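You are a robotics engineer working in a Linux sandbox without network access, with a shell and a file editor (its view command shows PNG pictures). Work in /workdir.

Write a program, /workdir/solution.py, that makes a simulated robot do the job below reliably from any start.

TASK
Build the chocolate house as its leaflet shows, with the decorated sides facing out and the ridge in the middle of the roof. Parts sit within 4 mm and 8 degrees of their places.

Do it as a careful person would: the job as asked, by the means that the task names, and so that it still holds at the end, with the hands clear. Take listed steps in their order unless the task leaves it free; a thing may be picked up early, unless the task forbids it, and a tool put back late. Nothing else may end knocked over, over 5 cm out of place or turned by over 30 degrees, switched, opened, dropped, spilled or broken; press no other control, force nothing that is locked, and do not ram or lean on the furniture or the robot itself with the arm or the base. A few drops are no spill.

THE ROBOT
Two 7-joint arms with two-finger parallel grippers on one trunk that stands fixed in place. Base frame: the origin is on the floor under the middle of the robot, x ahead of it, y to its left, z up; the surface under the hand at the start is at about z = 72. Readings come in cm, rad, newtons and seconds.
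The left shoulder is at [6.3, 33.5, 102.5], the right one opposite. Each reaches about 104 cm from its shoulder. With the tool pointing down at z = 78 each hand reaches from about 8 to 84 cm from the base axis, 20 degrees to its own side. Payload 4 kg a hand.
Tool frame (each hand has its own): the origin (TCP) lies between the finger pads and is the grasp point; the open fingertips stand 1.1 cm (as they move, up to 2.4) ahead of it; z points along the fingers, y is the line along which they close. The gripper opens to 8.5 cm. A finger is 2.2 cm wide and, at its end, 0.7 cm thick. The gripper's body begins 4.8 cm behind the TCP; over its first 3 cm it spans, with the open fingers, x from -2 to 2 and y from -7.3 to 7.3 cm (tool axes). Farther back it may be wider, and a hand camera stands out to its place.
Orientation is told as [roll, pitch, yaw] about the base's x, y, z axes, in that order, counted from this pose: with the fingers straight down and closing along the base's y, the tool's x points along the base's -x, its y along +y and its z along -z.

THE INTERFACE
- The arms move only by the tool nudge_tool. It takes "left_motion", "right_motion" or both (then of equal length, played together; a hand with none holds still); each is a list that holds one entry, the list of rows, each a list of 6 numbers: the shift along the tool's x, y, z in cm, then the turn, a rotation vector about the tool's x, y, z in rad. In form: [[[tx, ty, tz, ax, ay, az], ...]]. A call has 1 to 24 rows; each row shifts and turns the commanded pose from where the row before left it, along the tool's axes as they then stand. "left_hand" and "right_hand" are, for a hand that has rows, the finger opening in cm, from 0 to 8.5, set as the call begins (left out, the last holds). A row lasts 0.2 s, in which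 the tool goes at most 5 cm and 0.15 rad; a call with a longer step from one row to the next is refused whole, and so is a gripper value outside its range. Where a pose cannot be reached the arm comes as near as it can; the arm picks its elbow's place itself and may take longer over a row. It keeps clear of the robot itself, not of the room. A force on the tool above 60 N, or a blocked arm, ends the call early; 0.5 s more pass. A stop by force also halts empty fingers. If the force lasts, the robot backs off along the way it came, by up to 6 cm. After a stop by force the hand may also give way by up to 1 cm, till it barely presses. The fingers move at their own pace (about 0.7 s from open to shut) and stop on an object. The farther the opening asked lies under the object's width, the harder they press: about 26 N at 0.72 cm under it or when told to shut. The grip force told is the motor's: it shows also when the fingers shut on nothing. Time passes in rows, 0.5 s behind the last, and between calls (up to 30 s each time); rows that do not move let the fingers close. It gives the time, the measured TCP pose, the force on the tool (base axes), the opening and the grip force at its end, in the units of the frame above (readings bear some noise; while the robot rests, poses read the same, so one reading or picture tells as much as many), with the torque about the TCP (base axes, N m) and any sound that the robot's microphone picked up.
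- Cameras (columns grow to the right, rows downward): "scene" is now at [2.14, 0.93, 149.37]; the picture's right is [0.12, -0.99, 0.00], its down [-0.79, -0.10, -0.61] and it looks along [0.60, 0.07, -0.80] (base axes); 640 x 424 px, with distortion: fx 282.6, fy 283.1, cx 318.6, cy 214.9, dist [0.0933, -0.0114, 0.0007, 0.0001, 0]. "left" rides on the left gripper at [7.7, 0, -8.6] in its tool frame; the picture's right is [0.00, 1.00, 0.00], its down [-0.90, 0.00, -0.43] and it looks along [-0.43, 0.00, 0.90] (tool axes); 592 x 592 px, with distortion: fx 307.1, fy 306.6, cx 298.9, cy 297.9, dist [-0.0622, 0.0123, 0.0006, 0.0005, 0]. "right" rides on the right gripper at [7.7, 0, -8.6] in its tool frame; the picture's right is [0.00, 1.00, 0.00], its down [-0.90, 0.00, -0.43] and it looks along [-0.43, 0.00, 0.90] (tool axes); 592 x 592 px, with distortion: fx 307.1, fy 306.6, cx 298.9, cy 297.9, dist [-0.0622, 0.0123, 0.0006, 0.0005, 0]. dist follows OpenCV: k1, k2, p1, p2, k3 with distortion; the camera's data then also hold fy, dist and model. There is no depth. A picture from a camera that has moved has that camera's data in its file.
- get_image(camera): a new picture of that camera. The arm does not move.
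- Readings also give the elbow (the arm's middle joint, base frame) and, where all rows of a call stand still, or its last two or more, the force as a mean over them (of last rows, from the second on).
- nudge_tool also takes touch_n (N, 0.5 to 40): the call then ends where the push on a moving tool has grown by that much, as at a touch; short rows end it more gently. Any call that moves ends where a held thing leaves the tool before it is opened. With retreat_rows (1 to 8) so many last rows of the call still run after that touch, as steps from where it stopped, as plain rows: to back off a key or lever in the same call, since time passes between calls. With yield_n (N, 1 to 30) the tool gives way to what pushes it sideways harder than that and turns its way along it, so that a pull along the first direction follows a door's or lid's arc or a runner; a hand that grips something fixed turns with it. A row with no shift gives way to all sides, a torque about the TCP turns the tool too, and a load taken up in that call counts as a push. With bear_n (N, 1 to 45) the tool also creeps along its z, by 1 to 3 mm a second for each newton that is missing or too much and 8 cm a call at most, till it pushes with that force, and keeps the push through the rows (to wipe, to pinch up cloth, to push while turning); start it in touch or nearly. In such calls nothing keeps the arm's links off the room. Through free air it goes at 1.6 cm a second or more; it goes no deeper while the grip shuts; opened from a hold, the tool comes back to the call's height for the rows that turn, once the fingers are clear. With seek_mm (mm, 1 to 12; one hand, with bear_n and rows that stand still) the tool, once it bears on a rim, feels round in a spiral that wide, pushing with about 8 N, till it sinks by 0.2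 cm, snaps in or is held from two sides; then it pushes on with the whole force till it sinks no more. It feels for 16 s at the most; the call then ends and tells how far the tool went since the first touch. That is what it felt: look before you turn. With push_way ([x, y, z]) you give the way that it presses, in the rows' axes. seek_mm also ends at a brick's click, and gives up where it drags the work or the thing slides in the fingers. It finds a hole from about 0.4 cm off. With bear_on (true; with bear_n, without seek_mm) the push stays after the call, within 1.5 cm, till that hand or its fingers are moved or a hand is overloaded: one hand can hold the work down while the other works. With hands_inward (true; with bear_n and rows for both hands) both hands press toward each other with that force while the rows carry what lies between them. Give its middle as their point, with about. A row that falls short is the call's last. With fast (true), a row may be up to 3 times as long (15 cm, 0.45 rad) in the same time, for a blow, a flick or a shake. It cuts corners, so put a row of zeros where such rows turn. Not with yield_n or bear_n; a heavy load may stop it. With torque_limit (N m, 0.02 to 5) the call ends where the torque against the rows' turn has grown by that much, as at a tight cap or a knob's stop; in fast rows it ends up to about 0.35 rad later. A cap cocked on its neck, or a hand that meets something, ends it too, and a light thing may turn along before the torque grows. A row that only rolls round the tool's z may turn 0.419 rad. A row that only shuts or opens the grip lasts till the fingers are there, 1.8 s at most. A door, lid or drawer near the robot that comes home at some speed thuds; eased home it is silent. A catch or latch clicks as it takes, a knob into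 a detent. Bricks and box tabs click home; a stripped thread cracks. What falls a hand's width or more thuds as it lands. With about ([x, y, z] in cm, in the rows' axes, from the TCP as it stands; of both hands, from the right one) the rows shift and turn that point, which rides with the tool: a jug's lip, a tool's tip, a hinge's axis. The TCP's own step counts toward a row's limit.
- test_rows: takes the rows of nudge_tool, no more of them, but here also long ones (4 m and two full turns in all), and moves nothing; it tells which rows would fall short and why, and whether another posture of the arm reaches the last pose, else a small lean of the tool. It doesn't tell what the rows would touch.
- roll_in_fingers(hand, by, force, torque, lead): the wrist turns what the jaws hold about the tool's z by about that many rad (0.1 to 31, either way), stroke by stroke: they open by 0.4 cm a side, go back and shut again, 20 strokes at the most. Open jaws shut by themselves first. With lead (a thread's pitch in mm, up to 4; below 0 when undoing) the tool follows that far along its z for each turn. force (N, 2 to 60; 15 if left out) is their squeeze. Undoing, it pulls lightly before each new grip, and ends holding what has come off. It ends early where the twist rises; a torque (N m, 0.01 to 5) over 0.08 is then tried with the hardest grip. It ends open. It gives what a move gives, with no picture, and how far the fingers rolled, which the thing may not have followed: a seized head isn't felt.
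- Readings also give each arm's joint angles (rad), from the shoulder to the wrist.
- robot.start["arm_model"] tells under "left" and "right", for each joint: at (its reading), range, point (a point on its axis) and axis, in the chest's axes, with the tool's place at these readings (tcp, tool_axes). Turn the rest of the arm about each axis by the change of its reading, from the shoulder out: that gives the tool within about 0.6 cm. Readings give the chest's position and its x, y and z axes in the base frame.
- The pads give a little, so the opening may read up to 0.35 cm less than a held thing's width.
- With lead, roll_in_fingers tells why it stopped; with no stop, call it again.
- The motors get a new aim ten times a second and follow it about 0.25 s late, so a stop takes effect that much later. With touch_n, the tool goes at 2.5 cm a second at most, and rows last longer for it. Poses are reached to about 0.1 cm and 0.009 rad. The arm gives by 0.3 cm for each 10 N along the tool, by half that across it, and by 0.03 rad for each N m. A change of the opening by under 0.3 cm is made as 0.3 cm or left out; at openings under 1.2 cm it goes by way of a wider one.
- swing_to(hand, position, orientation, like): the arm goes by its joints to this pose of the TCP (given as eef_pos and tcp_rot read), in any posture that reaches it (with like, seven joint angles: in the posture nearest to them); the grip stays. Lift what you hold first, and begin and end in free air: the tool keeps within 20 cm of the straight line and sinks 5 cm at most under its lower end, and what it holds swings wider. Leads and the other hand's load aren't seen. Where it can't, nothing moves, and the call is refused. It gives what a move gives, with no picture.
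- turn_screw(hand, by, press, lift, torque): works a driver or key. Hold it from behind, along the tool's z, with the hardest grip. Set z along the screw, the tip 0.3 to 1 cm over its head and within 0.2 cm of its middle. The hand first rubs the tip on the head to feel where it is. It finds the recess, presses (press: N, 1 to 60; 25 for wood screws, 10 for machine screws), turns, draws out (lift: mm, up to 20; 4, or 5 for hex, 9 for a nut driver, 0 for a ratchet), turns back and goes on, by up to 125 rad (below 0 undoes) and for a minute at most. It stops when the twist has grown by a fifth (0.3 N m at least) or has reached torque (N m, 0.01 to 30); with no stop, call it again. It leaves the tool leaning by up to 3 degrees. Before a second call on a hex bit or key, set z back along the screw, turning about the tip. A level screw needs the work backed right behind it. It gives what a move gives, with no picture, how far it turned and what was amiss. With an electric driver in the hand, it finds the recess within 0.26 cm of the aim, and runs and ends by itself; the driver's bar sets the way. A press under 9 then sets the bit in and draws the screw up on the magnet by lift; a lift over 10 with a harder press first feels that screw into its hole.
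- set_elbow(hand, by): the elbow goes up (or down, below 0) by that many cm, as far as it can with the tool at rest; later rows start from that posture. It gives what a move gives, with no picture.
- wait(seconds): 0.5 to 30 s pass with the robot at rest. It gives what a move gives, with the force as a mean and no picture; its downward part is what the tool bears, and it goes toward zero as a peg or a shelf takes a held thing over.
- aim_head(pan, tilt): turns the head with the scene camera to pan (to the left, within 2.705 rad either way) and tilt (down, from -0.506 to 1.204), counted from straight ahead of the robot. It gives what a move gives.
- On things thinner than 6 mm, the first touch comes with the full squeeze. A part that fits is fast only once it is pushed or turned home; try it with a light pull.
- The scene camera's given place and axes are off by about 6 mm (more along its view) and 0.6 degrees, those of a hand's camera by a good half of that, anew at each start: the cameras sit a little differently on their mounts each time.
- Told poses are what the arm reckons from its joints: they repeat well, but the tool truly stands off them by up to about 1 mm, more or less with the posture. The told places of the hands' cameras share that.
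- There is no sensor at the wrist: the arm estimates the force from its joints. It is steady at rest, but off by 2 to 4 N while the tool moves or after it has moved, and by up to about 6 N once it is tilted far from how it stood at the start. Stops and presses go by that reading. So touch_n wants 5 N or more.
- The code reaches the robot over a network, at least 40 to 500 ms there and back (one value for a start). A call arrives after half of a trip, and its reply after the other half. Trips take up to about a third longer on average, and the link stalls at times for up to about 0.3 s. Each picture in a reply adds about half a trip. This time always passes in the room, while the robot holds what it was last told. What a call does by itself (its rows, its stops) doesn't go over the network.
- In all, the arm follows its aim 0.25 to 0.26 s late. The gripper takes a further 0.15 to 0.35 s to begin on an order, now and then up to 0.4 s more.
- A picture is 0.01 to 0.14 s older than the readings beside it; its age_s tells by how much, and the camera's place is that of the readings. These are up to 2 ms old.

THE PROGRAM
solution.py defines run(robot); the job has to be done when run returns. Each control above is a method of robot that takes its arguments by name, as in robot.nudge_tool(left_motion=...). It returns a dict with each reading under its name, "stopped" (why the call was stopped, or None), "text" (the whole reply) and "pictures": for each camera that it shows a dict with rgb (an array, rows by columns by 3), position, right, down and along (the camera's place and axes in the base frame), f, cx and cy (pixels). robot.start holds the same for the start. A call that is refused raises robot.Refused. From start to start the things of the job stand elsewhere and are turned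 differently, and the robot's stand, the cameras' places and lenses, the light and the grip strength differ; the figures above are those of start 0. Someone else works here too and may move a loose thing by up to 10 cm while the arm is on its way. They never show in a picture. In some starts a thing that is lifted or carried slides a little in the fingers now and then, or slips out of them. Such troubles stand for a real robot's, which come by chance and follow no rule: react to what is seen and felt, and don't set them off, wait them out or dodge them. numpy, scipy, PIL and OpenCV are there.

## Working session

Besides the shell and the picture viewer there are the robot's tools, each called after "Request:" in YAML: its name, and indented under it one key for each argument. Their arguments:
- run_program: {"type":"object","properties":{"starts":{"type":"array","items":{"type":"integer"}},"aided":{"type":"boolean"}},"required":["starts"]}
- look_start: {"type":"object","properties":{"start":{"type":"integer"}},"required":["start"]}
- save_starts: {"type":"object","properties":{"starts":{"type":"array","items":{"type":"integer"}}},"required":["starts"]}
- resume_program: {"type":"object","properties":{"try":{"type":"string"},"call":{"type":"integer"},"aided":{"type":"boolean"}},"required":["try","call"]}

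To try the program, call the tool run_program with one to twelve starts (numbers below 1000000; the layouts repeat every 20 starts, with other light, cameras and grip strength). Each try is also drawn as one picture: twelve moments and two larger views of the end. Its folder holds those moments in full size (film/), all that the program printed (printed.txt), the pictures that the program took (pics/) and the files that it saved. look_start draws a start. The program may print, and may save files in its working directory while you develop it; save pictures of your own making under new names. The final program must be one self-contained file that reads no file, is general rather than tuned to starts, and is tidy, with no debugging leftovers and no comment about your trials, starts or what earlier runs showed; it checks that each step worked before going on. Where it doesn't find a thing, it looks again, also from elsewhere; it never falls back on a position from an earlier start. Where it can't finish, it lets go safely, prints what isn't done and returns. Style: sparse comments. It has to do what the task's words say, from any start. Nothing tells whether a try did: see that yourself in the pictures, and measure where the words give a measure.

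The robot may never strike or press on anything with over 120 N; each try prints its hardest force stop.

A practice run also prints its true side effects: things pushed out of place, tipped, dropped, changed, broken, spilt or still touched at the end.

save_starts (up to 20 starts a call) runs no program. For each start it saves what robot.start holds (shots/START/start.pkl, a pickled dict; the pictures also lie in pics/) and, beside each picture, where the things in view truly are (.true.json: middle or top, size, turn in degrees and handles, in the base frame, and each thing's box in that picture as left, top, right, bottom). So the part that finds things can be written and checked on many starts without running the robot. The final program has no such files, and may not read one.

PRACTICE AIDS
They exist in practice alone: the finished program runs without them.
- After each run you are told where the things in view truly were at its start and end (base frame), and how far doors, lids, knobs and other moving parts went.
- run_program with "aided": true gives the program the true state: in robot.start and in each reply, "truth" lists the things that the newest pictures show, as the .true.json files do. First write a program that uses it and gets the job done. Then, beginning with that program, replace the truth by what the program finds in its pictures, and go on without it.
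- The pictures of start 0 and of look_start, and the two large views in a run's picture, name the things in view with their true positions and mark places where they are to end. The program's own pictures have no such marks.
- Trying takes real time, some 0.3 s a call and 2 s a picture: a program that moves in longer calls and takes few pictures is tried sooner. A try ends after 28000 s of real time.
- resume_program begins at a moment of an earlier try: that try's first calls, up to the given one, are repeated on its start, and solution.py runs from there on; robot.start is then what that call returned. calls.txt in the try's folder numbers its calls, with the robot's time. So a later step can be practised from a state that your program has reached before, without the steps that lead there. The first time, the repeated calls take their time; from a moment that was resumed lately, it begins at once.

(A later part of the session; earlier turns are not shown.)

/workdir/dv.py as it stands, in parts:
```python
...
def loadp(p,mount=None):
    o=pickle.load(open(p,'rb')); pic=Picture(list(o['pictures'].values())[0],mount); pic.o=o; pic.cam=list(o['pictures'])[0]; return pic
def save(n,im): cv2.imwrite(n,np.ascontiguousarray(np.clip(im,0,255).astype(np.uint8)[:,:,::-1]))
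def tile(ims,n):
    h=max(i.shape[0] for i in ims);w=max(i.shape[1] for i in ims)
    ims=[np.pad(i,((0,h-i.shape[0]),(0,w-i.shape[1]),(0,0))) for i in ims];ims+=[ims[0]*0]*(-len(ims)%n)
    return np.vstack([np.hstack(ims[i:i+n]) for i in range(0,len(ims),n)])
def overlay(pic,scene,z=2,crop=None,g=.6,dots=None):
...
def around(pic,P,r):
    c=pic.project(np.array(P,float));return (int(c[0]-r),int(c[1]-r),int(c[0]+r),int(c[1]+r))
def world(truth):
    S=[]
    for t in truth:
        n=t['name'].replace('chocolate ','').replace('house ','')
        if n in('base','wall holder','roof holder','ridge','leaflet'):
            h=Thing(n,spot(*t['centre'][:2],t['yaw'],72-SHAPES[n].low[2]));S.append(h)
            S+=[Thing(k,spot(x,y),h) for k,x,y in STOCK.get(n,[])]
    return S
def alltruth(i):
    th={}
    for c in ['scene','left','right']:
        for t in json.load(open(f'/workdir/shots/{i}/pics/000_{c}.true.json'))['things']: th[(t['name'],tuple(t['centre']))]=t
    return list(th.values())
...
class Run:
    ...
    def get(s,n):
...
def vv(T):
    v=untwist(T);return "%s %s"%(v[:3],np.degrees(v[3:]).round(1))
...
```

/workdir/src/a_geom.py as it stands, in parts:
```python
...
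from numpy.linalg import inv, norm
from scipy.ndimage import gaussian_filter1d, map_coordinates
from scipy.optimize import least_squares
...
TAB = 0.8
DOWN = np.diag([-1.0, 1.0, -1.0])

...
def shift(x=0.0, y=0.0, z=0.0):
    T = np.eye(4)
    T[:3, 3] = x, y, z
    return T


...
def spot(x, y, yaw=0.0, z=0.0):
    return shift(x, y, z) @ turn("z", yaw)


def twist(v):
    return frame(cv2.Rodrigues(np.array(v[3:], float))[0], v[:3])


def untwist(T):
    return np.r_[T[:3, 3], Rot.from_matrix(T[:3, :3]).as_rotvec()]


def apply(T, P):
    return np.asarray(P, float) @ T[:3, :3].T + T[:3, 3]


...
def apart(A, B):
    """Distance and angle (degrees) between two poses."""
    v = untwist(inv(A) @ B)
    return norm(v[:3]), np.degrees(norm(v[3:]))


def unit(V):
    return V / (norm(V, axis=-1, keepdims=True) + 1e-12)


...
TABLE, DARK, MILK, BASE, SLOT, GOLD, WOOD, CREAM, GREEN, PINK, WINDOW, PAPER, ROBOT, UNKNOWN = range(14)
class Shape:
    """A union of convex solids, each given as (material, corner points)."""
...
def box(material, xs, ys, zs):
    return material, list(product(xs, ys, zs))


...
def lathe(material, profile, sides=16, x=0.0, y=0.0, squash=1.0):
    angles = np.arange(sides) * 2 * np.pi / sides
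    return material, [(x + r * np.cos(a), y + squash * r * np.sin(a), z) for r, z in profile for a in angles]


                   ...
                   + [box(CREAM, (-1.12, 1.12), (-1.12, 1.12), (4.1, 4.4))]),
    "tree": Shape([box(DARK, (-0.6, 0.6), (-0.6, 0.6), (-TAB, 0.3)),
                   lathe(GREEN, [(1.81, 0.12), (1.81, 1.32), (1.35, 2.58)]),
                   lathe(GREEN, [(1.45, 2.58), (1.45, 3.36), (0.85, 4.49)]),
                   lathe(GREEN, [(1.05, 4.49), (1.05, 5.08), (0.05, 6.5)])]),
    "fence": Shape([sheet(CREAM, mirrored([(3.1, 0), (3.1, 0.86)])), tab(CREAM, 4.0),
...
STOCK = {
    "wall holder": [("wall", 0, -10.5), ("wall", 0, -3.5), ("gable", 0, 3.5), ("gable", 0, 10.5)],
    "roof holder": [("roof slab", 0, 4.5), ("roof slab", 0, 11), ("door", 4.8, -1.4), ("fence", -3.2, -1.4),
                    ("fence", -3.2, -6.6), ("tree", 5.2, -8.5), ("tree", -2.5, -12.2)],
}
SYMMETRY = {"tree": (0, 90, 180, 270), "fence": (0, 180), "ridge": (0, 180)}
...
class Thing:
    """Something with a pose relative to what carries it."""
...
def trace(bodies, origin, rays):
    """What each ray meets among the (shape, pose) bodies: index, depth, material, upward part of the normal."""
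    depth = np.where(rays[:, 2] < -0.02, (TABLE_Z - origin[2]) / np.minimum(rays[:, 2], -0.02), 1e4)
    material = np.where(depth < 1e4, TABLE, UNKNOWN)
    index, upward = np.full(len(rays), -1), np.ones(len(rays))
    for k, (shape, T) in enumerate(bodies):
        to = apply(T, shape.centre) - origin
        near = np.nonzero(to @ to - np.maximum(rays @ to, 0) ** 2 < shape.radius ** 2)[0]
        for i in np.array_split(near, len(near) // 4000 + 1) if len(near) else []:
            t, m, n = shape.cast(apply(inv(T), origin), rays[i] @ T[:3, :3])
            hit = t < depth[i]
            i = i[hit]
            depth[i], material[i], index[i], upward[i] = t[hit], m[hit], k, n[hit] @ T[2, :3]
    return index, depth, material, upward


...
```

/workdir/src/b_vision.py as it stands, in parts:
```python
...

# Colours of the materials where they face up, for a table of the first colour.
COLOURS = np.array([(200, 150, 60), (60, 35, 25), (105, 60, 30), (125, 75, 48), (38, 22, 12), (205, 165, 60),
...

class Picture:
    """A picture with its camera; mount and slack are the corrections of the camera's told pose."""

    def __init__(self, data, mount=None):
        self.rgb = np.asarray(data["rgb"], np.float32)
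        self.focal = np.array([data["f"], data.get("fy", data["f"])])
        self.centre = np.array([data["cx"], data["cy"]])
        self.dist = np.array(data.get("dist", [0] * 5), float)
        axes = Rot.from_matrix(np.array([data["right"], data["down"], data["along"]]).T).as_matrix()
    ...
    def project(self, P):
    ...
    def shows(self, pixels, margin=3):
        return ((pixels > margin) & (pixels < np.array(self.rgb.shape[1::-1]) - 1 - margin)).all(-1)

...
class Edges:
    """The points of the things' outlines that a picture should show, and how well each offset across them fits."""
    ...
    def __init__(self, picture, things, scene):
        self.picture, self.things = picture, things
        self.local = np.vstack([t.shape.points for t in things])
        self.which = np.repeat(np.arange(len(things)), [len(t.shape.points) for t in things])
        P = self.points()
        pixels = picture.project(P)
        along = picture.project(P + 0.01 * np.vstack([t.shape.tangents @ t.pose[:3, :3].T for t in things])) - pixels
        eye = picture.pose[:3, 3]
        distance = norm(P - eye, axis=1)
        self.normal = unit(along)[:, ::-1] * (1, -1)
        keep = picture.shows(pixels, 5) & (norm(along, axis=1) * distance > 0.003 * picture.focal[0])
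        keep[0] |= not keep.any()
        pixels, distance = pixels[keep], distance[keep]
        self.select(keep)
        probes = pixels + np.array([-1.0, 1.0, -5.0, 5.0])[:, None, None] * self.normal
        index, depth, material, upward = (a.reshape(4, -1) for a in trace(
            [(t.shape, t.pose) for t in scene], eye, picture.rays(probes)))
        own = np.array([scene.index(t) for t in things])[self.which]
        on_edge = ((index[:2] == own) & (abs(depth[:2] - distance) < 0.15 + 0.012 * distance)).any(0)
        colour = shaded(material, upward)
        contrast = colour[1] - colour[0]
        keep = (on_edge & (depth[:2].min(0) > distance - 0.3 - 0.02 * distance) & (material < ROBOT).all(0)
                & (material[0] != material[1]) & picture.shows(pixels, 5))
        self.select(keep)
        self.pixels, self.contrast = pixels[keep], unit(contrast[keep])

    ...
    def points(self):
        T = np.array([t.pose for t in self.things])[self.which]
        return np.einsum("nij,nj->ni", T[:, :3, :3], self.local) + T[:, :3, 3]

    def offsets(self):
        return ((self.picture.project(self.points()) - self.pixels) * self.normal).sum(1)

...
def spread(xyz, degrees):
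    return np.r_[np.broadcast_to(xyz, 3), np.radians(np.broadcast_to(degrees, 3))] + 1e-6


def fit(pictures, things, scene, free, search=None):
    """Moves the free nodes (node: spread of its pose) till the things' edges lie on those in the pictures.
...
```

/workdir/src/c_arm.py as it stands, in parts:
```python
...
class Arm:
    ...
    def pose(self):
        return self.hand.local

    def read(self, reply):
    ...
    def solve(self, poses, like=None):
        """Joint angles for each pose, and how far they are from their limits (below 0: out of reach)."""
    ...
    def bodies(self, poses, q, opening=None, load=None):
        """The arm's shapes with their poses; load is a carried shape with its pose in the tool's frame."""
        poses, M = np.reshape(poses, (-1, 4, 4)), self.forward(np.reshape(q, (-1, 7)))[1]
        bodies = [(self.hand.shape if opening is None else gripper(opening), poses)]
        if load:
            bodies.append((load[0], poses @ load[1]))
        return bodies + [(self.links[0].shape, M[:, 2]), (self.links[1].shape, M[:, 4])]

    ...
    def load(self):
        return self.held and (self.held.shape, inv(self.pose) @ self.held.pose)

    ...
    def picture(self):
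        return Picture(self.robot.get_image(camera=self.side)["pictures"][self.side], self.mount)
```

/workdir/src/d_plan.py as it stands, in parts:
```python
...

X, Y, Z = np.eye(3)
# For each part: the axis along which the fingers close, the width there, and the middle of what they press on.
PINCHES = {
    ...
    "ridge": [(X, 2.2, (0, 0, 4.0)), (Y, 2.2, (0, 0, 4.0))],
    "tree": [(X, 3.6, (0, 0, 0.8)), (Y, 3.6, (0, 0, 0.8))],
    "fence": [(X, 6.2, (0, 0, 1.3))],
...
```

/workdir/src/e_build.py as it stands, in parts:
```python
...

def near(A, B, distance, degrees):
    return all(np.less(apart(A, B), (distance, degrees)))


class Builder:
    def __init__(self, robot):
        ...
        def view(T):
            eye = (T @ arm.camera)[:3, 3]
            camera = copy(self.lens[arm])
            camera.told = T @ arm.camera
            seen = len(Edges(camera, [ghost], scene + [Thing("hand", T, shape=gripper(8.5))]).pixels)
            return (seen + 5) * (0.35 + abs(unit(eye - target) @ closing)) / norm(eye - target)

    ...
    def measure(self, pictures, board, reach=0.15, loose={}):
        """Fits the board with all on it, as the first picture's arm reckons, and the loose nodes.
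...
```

View /workdir/v/a.png

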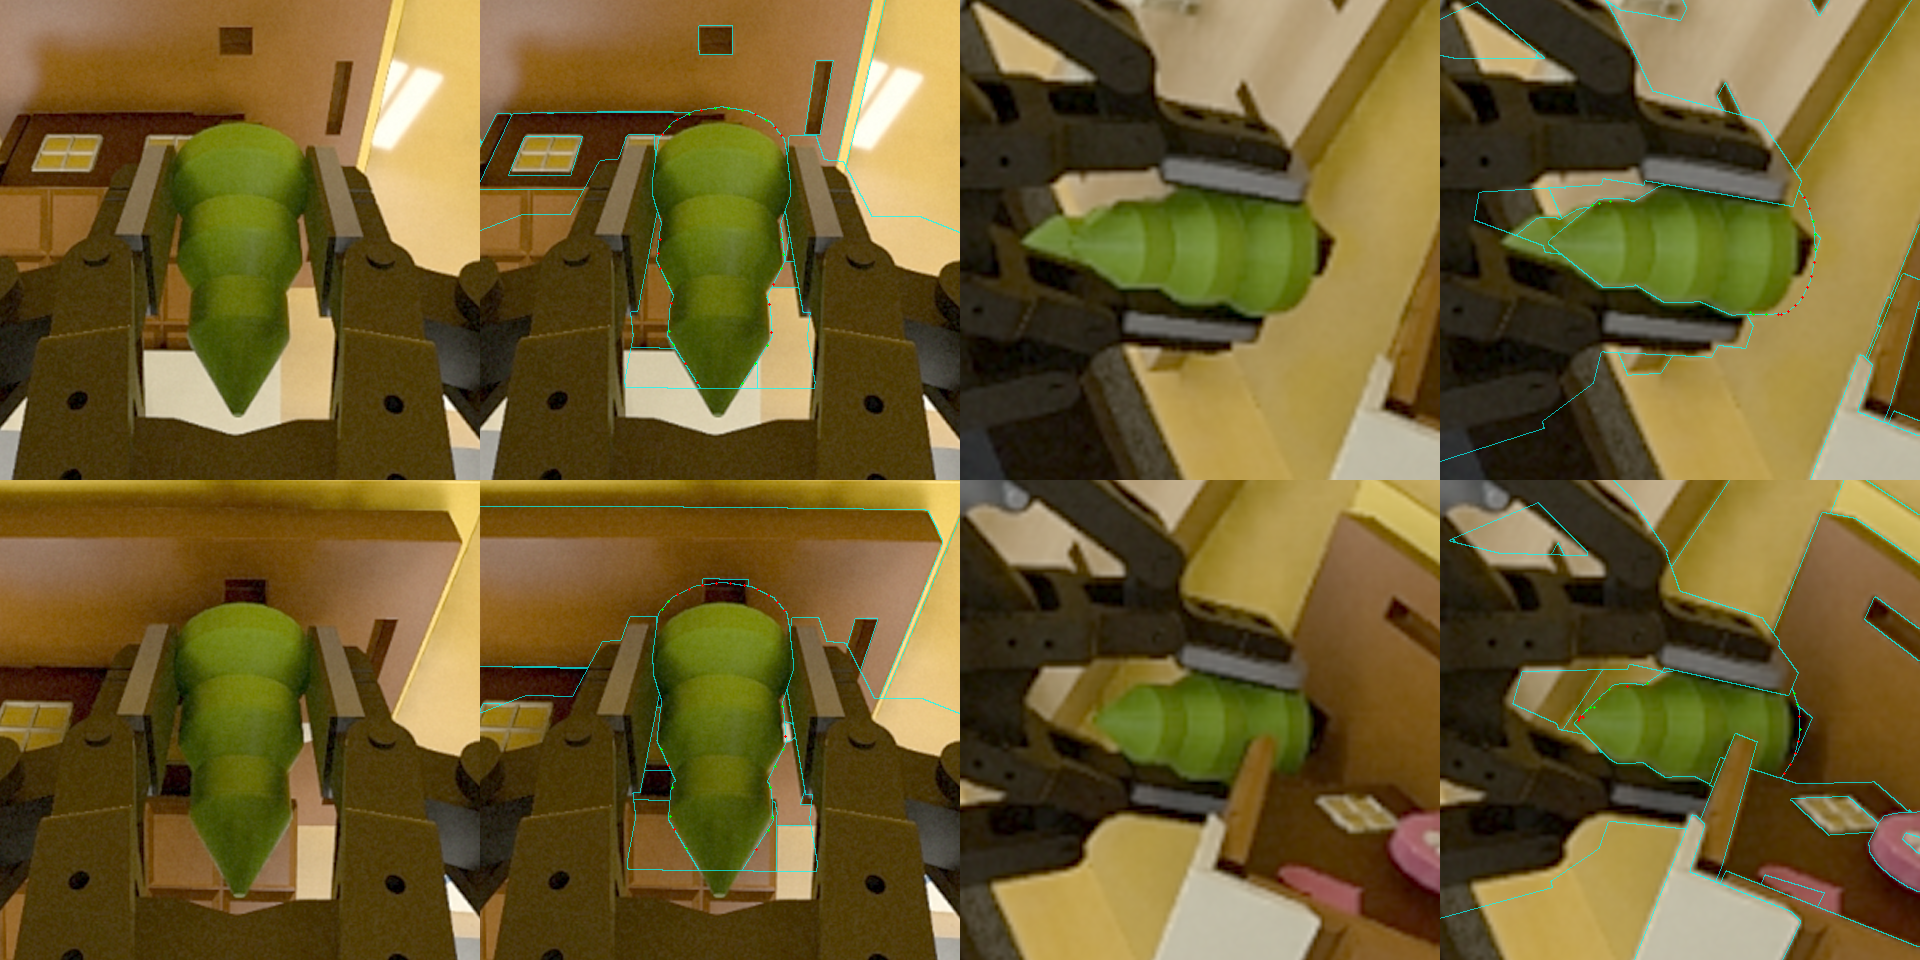

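```bash
cd /workdir; cat > g8.py <<'E'
from dv import *
ims=[]
for n in ('side','face','far'):
    p=loadp(f'runs/004_start1/tree_{n}.pkl')
    t=[t for t in p.o['truth'] if 'tree' in t['name'] and t['centre'][2]>85][0];print(t)
    c=np.array(t['centre']);T=Thing('tree',shift(*c)@shift(z=-2.85))
    cr=around(p,c,70)
    ims+=[overlay(p,None,4,cr,.6)]
    if n=='side': ims+=[overlay(p,[T],4,cr,.6)]
save('v/a.png',tile(ims,2))
E
python3 g8.py
```

```text
{'name': 'chocolate tree', 'centre': [43.0, 7.1, 98.4], 'size': [3.6, 3.6, 7.3], 'yaw': 81.0, 'tilt': 6, 'foot_top_z': [94.6, 102.2]}
{'name': 'chocolate tree', 'centre': [45.2, 9.1, 98.6], 'size': [3.6, 3.6, 7.3], 'yaw': 0.0, 'tilt': 3, 'foot_top_z': [94.8, 102.3]}
{'name': 'chocolate tree', 'centre': [44.9, 8.0, 98.7], 'size': [3.6, 3.6, 7.3], 'yaw': 0.0, 'tilt': 1, 'foot_top_z': [95.0, 102.5]}
```

View /workdir/v/a.png

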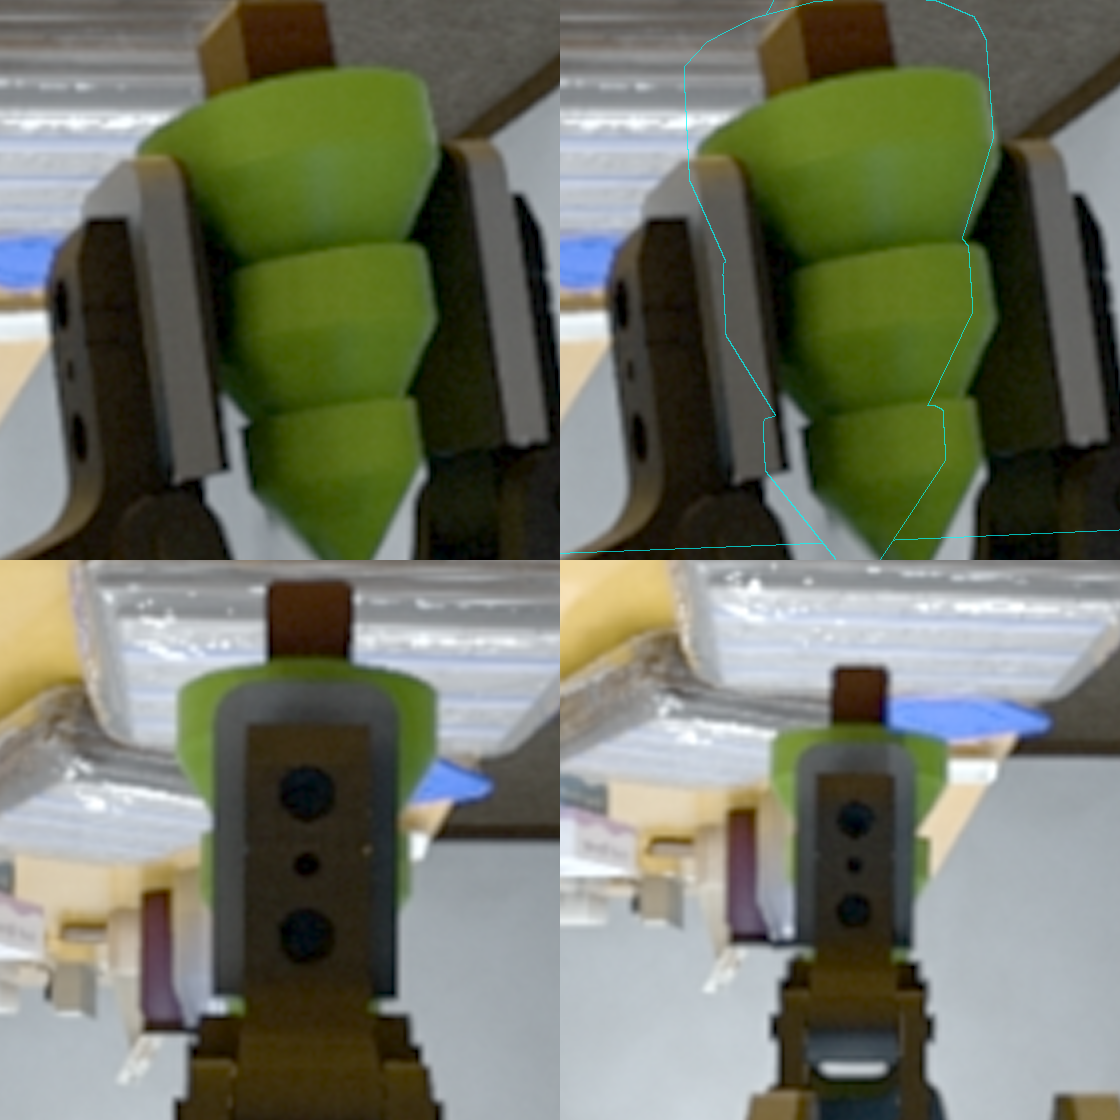

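```bash
cd /workdir; cat > g9.py <<'E'
from dv import *
from scipy.optimize import minimize
def tree(p):
    z0,a,r1,t1,z1,b,r2,t2,z2,c,r3,t3=p
    return Shape([box(DARK,(-.6,.6),(-.6,.6),(-TAB,z0+.1)),lathe(GREEN,[(r1,z0),(r1,a),(t1,z1)]),lathe(GREEN,[(r2,z1),(r2,b),(t2,z2)]),lathe(GREEN,[(r3,z2),(r3,c),(t3,6.5)])],.3)
p0=np.array([.7,1.4,1.8,1.3,2.6,3.3,1.45,.88,4.5,5.15,1.08,.08])
r=Run('005_start2')
cases=[]
for n in (167,171,175,183,191):
    k=r.get(n);k['search']=None;cases.append(k)
# trees standing in the holder
for n in (160,162,94-4,108,106,124,126):
    if r.snaps[n][0]=='fit':
        k=r.get(n)
        if any(t.name=='tree' for t in k['things']):
            k['things']=[t for t in k['things'] if t.name!='tree'];fit(**k);k['things']=[t for t in k['scene'] if t.name=='tree'];k['free']={};cases.append(k);print(n)
first=cases[0]['things'][0].parent.local
for k in cases[:5]: k['things'][0].parent.local=first;k['free']={k['things'][0].parent:spread((.15,.05,.15),(.4,1.5,.4))}
def use(p):
    s=tree(p)
    for k in cases:
        for t in k['things']:t.shape=s
use(p0)
for k in cases[:5]:
    f=fit(**k);print(list(f.values()),vv(inv(first)@k['things'][0].parent.local))
ims=[]
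for k in cases[:2]+cases[5:]:
    for p in k['pictures']:
        t=min(k['things'],key=lambda t:norm(t.pose[:3,3]-p.pose[:3,3]));rr=int(307*5/norm(p.pose[:3,3]-apply(t.pose,t.shape.centre)))
        if p.shows(p.project(apply(t.pose,t.shape.centre)),20):
            ims+=[overlay(p,k['scene'],220/rr,around(p,apply(t.pose,t.shape.centre),rr),.6,Edges(p,k['things'],k['scene']))]
save('v/a.png',tile(ims[:8],4))
E
python3 g9.py
```

```text
160
162
90
108
106
124
126
[(np.int64(56), np.int64(69))] [ 0.02 -0.03  0.  ] [-0.   0.3  0. ]
[(np.int64(66), np.int64(81))] [-0.03 -0.05  0.05] [ 0.  -1.5  0. ]
[(np.int64(62), np.int64(75))] [-0.01 -0.01  0.05] [ 0.  -0.8  0. ]
[(np.int64(64), np.int64(76))] [-0.05  0.01  0.07] [ 0.2 -1.2 -0. ]
[(np.int64(61), np.int64(72))] [-0.08 -0.    0.04] [ 0.2 -1.5 -0. ]
```

View /workdir/v/a.png

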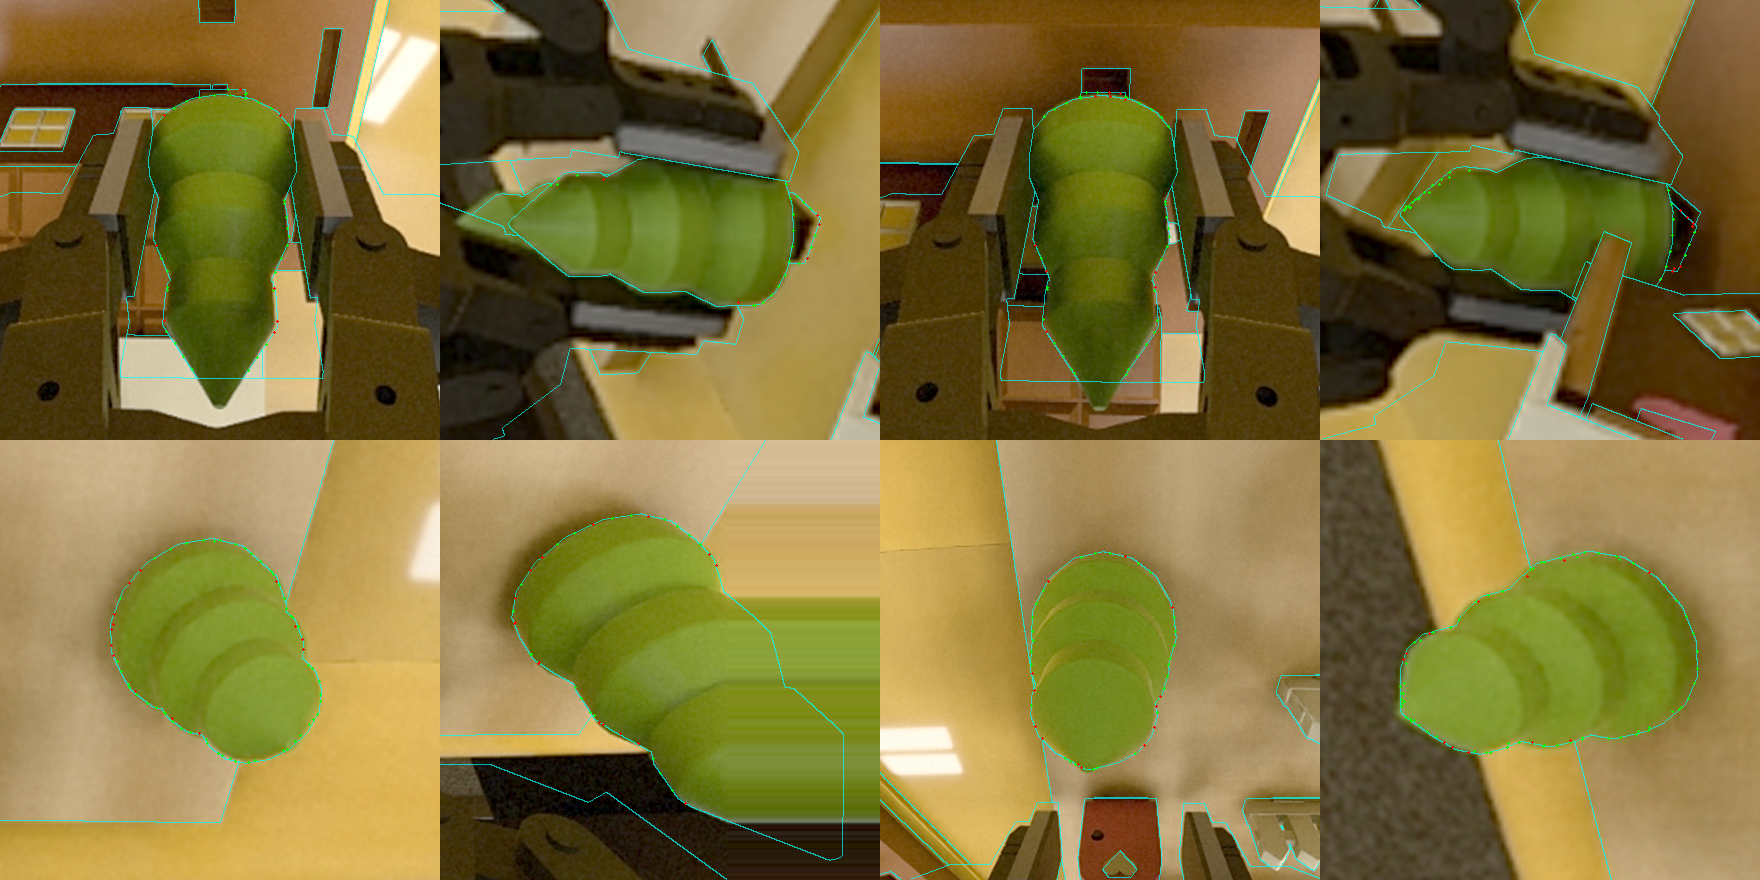

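```bash
cd /workdir; cat >> g9.py <<'E'
from scipy.spatial import cKDTree
p=p0.copy();node=cases[0]['things'][0].parent
for it in range(4):
    use(p);rows=[];rhs=[];W=[]
    s0=tree(p);D=[]
    for j in range(len(p)):
        s1=tree(p+1e-3*np.eye(len(p))[j]);i=cKDTree(s1.points).query(s0.points)[1];d=(s1.points[i]-s0.points)/1e-3;d[norm(d,axis=1)>3]=0;D.append(d)
    kd=cKDTree(s0.points)
    for ci,k in enumerate(cases):
        if ci<5: fit(**k)
        for pic in k['pictures']:
            e=Edges(pic,k['things'],k['scene'])
            if not len(e.pixels):continue
            off,st=e.measure(3);i=kd.query(e.local)[1];l0=e.local.copy();J=np.zeros((len(off),len(p)+30))
            for j in range(len(p)):
                e.local=l0+D[j][i]*.01;J[:,j]=e.offsets()/.01
            e.local=l0
            if ci<5:
                n=k['things'][0].parent;L=n.local
                for j in (0,1,2,4):
                    n.local=L@twist(np.eye(6)[j]*1e-3);J[:,len(p)+6*ci+j]=e.offsets()/1e-3*(1,1,1,1,.2,1)[j]
                n.local=L
            rows.append(J);rhs.append(off);W.append(np.clip((st-2)/10,0,1))
    J=np.vstack(rows);o=np.concatenate(rhs);W=np.concatenate(W);x=np.zeros(J.shape[1])
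    for _ in range(8):
        w=W/(1+((o-J@x)/1.0)**2)**2;x=np.linalg.solve((J.T*w)@J+np.eye(len(x))*30,(J.T*w)@o)
    p=p+x[:len(p)];print(p,np.median(abs(o)))
E
python3 g9.py | tail -4
```

```text
[0.69 1.52 1.8  1.32 2.61 3.4  1.46 0.78 4.52 5.12 1.05 0.09] 0.5085103231599517
[0.68 1.56 1.8  1.31 2.6  3.39 1.46 0.73 4.55 5.1  1.05 0.09] 0.41308942670452
[0.69 1.58 1.8  1.25 2.59 3.39 1.46 0.74 4.6  5.11 1.05 0.1 ] 0.42157946250545275
[0.69 1.59 1.79 1.24 2.58 3.39 1.46 0.72 4.64 5.11 1.05 0.1 ] 0.4167621425376693
```

```bash
cd /workdir; cp -r src src_v1; python3 - <<'E'
import re
p='src/a_geom.py';s=open(p).read()
s=s.replace('''Shape([box(DARK, (-0.6, 0.6), (-0.6, 0.6), (-TAB, 0.3)),
                   lathe(GREEN, [(1.81, 0.12), (1.81, 1.32), (1.35, 2.58)]),
                   lathe(GREEN, [(1.45, 2.58), (1.45, 3.36), (0.85, 4.49)]),
                   lathe(GREEN, [(1.05, 4.49), (1.05, 5.08), (0.05, 6.5)])]),''','''Shape([box(DARK, (-0.6, 0.6), (-0.6, 0.6), (-TAB, 0.8)),
                   lathe(GREEN, [(1.8, 0.7), (1.8, 1.55), (1.25, 2.6)]),
                   lathe(GREEN, [(1.45, 2.6), (1.45, 3.4), (0.8, 4.55)]),
                   lathe(GREEN, [(1.05, 4.55), (1.05, 5.12), (0.1, 6.5)])], 0.3),''')
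s=s.replace('''index, depth, material, upward part of the normal."""''','''index, depth, material and normal."""''')
s=s.replace("index, upward = np.full(len(rays), -1), np.ones(len(rays))","index, normal = np.full(len(rays), -1), np.tile(Z, (len(rays), 1))")
s=s.replace("depth[i], material[i], index[i], upward[i] = t[hit], m[hit], k, n[hit] @ T[2, :3]\n    return index, depth, material, upward","depth[i], material[i], index[i], normal[i] = t[hit], m[hit], k, n[hit] @ T[:3, :3].T\n    return index, depth, material, normal")
s=s.replace("DOWN = np.diag([-1.0, 1.0, -1.0])","X, Y, Z = np.eye(3)\nDOWN = np.diag([-1.0, 1.0, -1.0])")
s=s.replace("import gaussian_filter1d,","import gaussian_filter, gaussian_filter1d,").replace(", map_coordinates","")
open(p,'w').write(s)
p='src/d_plan.py';s=open(p).read()
s=s.replace("X, Y, Z = np.eye(3)\n","").replace("[(X, 3.6, (0, 0, 0.8)), (Y, 3.6, (0, 0, 0.8))]","[(X, 3.6, (0, 0, 1.2)), (Y, 3.6, (0, 0, 1.2))]")
open(p,'w').write(s)
p='src/b_vision.py';s=open(p).read()
a=s.index("# Colours of the materials");b=s.index("class Picture:")
s=s[:a]+'''# The colours of each material where it faces up and where it stands upright or lies in shadow.
LIT, SHADED = np.array([
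    [(200, 155, 68), (135, 98, 28)], [(52, 29, 15), (38, 18, 2)], [(125, 78, 42), (70, 36, 2)],
    [(128, 80, 45), (68, 36, 2)], [(50, 26, 5), (35, 18, 2)], [(195, 160, 55), (125, 95, 15)],
    [(168, 137, 98), (105, 70, 16)], [(222, 214, 188), (105, 88, 55)], [(88, 113, 20), (62, 72, 8)],
    [(205, 115, 130), (110, 40, 35)], [(215, 185, 105), (125, 97, 40)], [(205, 202, 192), (150, 143, 125)],
    [(18, 16, 12), (22, 17, 8)], [(100, 100, 100), (100, 100, 100)]], float).swapaxes(0, 1)
GAMMA = 1.3


def shaded(material, normal):
    return SHADED[material] + (LIT - SHADED)[material] * np.clip(normal[..., 2:], 0, 1)


'''+s[b:]
s=s.replace('''        index, depth, material, upward = (a.reshape(4, -1) for a in trace(
            [(t.shape, t.pose) for t in scene], eye, picture.rays(probes)))''','''        index, depth, material, normal = (a.reshape(4, -1, *a.shape[1:]) for a in trace(
            [(t.shape, t.pose) for t in scene], eye, picture.rays(probes)))''')
s=s.replace("colour = shaded(material, upward)","colour = shaded(material, normal)")
s+='''

def tone(rgb):
    """Brightness and two hues of the colours, in units of their usual scatter."""
    r, g, b = np.moveaxis(np.log(np.maximum(rgb, 0) + 20), -1, 0)
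    return np.stack([(r + g) / 0.36, (r - g) / 0.045, (g - b) / 0.17], -1)


def likelihood(tones, material, normal):
    off, shadow = tones - tone(shaded(material, normal)), 0.3 * (tone(LIT) - tone(SHADED))[material]
    stretch = 1 + (shadow ** 2).sum(-1)
    return 0.07 / np.sqrt(stretch) / (1 + ((off ** 2).sum(-1) - (off * shadow).sum(-1) ** 2 / stretch) / 5) ** 4


class Colours:
    """Tells how much better a picture's colours fit the scene with one more thing in it."""

    def __init__(self, picture, scene):
        self.picture, self.eye = picture, picture.pose[:3, 3]
        rgb = cv2.GaussianBlur(picture.rgb, (0, 0), 0.7)
        rows, columns = np.indices(rgb.shape[:2])
        grid = np.stack([columns, rows], -1)[::3, ::3] + 1.0
        _, self.depth, material, normal = (a.reshape(*grid.shape[:2], *a.shape[1:])[rows // 3, columns // 3] for a in trace(
            [(t.shape, t.pose) for t in scene], self.eye, picture.rays(grid)))
        table = (material == TABLE) & (norm((tone(rgb) - tone(LIT[TABLE])) / (3.5, 2, 2), axis=-1) < 1)
        if table.sum() > 200:
            rgb = rgb * (LIT[TABLE] / np.median(rgb[table], 0))[[0, 1, 1]]
        self.tones = tone(rgb)
        cells = tuple(np.moveaxis((self.tones - self.tones.min((0, 1))).astype(int), -1, 0))
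        counts = np.zeros([c.max() + 1 for c in cells])
        np.add.at(counts, cells, 1 / rows.size)
        self.plain = (0.3 * gaussian_filter(counts, 0.7)[cells] + 0.0005
                      + 0.7 * likelihood(self.tones, material, normal) * (material < ROBOT))

    def scorer(self, bodies, pose, count):
        """A function that rates poses, near the given one, of the (shape, local pose) bodies."""
        corners = np.vstack([apply(pose @ T, shape.corners) for shape, T in bodies]) - self.eye
        ahead = unit(corners.mean(0))
        axes = np.linalg.svd(corners - np.outer(corners @ ahead, ahead))[2][:2]
        flat = corners @ axes.T / np.maximum(corners @ ahead, 3)[:, None]
        cell = np.sqrt(np.ptp(flat, axis=0).prod() / count)
        grid = np.array(list(product(*(np.arange(a + cell / 2, b + cell / 2, cell) for a, b in zip(flat.min(0), flat.max(0))))))
        rays = unit(ahead + grid @ axes)
        hits = trace([(shape, pose @ T) for shape, T in bodies], self.eye, rays)
        rays, _, depth, material, normal = (a[hits[0] >= 0] for a in (rays, *hits))
        points, facing = apply(inv(pose), self.eye + rays * depth[:, None]), normal @ pose[:3, :3]
        area = (cell * depth) ** 2 / np.maximum(0.15, -(rays * normal).sum(1))

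        def score(poses):
            turned = poses[:, :3, :3].transpose(0, 2, 1)
            P, N = points @ turned + poses[:, None, :3, 3], facing @ turned
            pixels, distance = self.picture.project(P), norm(P - self.eye, axis=2)
            shown = self.picture.shows(pixels, 0)
            at = tuple(np.moveaxis(np.rint(pixels * shown[..., None]).astype(int)[..., ::-1], -1, 0))
            weight = area * np.maximum(0, ((self.eye - P) * N).sum(2)) / distance * (shown & (distance < self.depth[at] + 1))
            gain = np.log(0.12 + 0.88 * likelihood(self.tones[at], material, normal) / self.plain[at])
            return (weight * np.minimum(gain, 2.5) * (np.median(depth) / distance) ** 2).sum(1) if len(depth) else weight.sum(1)

        return score


def scan(views, bodies, groups, sway):
    """The poses at which the bodies best explain the colours, with their scores. The search begins with the groups
    of like-turned poses and then lets the best of them sway by about so much."""
    def rate(pose, count):
        scorers = [view.scorer(bodies, pose, count) for view in views]
        return lambda poses: sum(score(poses) for score in scorers)

    found = []
    for poses in groups:
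        scores = rate(poses[len(poses) // 2], 120)(poses)
        found += [(scores[k], poses[k]) for k in np.argsort(-scores)[:12]]
    centre, best, rng = bodies[0][0].centre, [], np.random.default_rng(0)
    for _, T in sorted(found, key=lambda f: -f[0]):
        if len(best) < 10 and not any(near(T @ shift(*centre), B @ shift(*centre), 4, 40) for B in best):
            best.append(T)
    found = []
    for T in best:
        for count, width in ((300, 1), (300, 0.7), (800, 0.4), (1500, 0.2)):
            score = rate(T, count)
            for _ in range(3):
                pivot = shift(*apply(T, centre))
                tries = np.array([T] + [pivot @ twist(v) @ inv(pivot) @ T for v in rng.normal(size=(40, 6)) * sway * width])
                scores = score(tries)
                T = tries[scores.argmax()]
        found.append((scores.max(), T))
    return sorted(found, key=lambda f: -f[0])
'''
open(p,'w').write(s)
p='src/a_geom.py';s=open(p).read()
s=s.replace('''def unit(V):''','''def near(A, B, distance, degrees):
    return all(np.less(apart(A, B), (distance, degrees)))


def unit(V):''')
open(p,'w').write(s)
p='src/e_build.py';s=open(p).read()
s=s.replace('''def near(A, B, distance, degrees):
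    return all(np.less(apart(A, B), (distance, degrees)))


''','')
open(p,'w').write(s)
p='dv.py';s=open(p).read()
open(p,'w').write(s)
E
cat > s1.py <<'E'
from dv import *
import sys
class R: pass
def lattice(T,centre,half,step):
    g=np.array(list(product(*(np.arange(-(h//step),h//step+1)*step+c for c,h in zip(centre,half)))))
    P=np.tile(T,(len(g),1,1));P[:,:2,3]+=g;return P
for i in map(int,sys.argv[1:]):
    r=R();r.start=pickle.load(open(f'shots/{i}/start.pkl','rb'));arms=[Arm(r,s) for s in('left','right')]
    W={t.name:t for t in world(alltruth(i))};scene=[t for a in arms for t in (a.hand,*a.links)]
    p=Picture(r.start['pictures']['scene']);out=[];t0=time.time()
    for name in ('base','roof holder','wall holder','leaflet','ridge'):
        v=Colours(p,scene)
        th=Thing(name,np.eye(4));grp=[th]+[Thing(k,spot(x,y),th) for k,x,y in STOCK.get(name,[])]
        step,dy={'ridge':(1.2,15),'leaflet':(3,15)}.get(name,(2.5,15))
        groups=[lattice(spot(0,0,a,72-th.shape.low[2]),(60,0),(40,55),step) for a in range(0,180 if name in SYMMETRY or name=='leaflet' else 360,dy)]
        f=scan([v],[(t.shape,t.pose) for t in grp],groups,spread((step/2,step/2,0),(0,0,6)))
        th.local=f[0][1];scene=scene+grp
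        ff=fit([p],grp,scene,{th:spread((.5,.5,0),(0,0,2))},[th]);h,n=np.sum(list(ff.values()),0)
        e=untwist(inv(W[name].pose)@th.pose) if name in W else np.zeros(6);a=np.degrees(e[5])
        if name in('ridge','leaflet'):a=(a+90)%180-90
        other=[s for s,T in f if not near(T,f[0][1],3,20)]+[0]
        out.append('%s %.0f/%.0f e%.2f d%.1f a%.0f%s'%(name[:4],f[0][0],other[0],h/(n+8),norm(e[:2]),a,' XXX' if norm(e[:2])>2.5 or abs(a)>8 else ''))
    print(i,'%.0fs'%(time.time()-t0),' | '.join(out),flush=True)
    save(f'v/s{i}.png',overlay(p,scene,1.5,None,1))
E
export OMP_NUM_THREADS=1; python3 s1.py 0 1 2 3 4 5 & python3 s1.py 20 21 22 23 24 25; wait
```

```text
20 8s base 585/502 e0.87 d0.2 a0 | roof 678/262 e0.91 d0.5 a-0 | wall 417/192 e0.95 d0.2 a0 | leaf 1731/1677 e0.60 d0.0 a0 | ridg 87/73 e0.94 d0.3 a-1
0 8s base 592/499 e0.86 d0.5 a0 | roof 670/235 e0.93 d0.4 a0 | wall 409/129 e0.98 d0.5 a0 | leaf 1807/1796 e0.65 d6.1 a-0 XXX | ridg 85/75 e0.94 d0.4 a-0
21 7s base 532/456 e0.96 d0.6 a0 | roof 676/113 e0.88 d0.7 a-1 | wall 366/143 e0.95 d0.6 a-1 | leaf 1906/0 e0.55 d0.0 a0 | ridg 98/97 e0.64 d3.0 a-4 XXX
1 8s base 570/463 e0.98 d1.1 a0 | roof 689/143 e0.94 d1.1 a-1 | wall 469/224 e0.94 d0.9 a-1 | leaf 1540/1391 e0.71 d1.7 a0 | ridg 98/94 e0.96 d0.8 a-1
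2 8s base 631/537 e0.87 d0.3 a-0 | roof 583/198 e0.91 d0.4 a-0 | wall 376/170 e0.97 d0.1 a-0 | leaf 1362/1093 e0.58 d2.8 a9 XXX | ridg 77/76 e0.25 d51.6 a-3 XXX
22 8s base 629/510 e0.91 d0.5 a-0 | roof 686/184 e0.90 d0.4 a-0 | wall 481/223 e0.97 d0.6 a-0 | leaf 1052/1002 e0.76 d1.6 a-0 | ridg 83/83 e0.95 d0.4 a-0
23 8s base 627/539 e0.91 d1.5 a0 | roof 613/146 e0.93 d1.5 a0 | wall 333/116 e0.97 d1.3 a0 | leaf 1128/0 e0.72 d2.4 a-0 | ridg 84/71 e0.91 d1.3 a-0
3 8s base 598/489 e0.99 d0.2 a-0 | roof 678/130 e0.90 d0.3 a0 | wall 356/0 e0.92 d0.3 a-0 | leaf 1033/785 e0.79 d0.9 a-0 | ridg 86/85 e0.59 d6.9 a-30 XXX
24 8s base 574/490 e0.95 d1.1 a1 | roof 684/186 e0.90 d1.0 a1 | wall 376/124 e0.99 d1.3 a0 | leaf 1336/1270 e0.72 d6.1 a0 XXX | ridg 78/77 e0.92 d0.9 a0
4 8s base 566/511 e0.98 d0.4 a-0 | roof 696/19 e0.89 d0.6 a-0 | wall 383/174 e0.97 d0.5 a-0 | leaf 1131/0 e0.80 d0.5 a-0 | ridg 82/56 e0.92 d0.6 a0
25 8s base 594/485 e0.96 d1.9 a0 | roof 569/0 e0.92 d1.8 a0 | wall 459/233 e0.93 d2.1 a-0 | leaf 1035/1010 e0.65 d3.9 a-2 XXX | ridg 91/75 e0.96 d1.8 a-0
5 8s base 576/488 e0.95 d0.6 a1 | roof 647/41 e0.93 d0.8 a0 | wall 403/227 e0.97 d0.5 a1 | leaf 1410/1245 e0.81 d0.0 a0 | ridg 85/75 e0.94 d0.6 a1
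```

```bash
cd /workdir; cat > g10.py <<'E'
from dv import *
ims=[cv2.imread(f'v/s{i}.png')[:,:,::-1][60:500,120:800] for i in (0,2,3,21)]
save('v/a.png',tile(ims,2))
E
python3 g10.py
```

```text
(no output)
```

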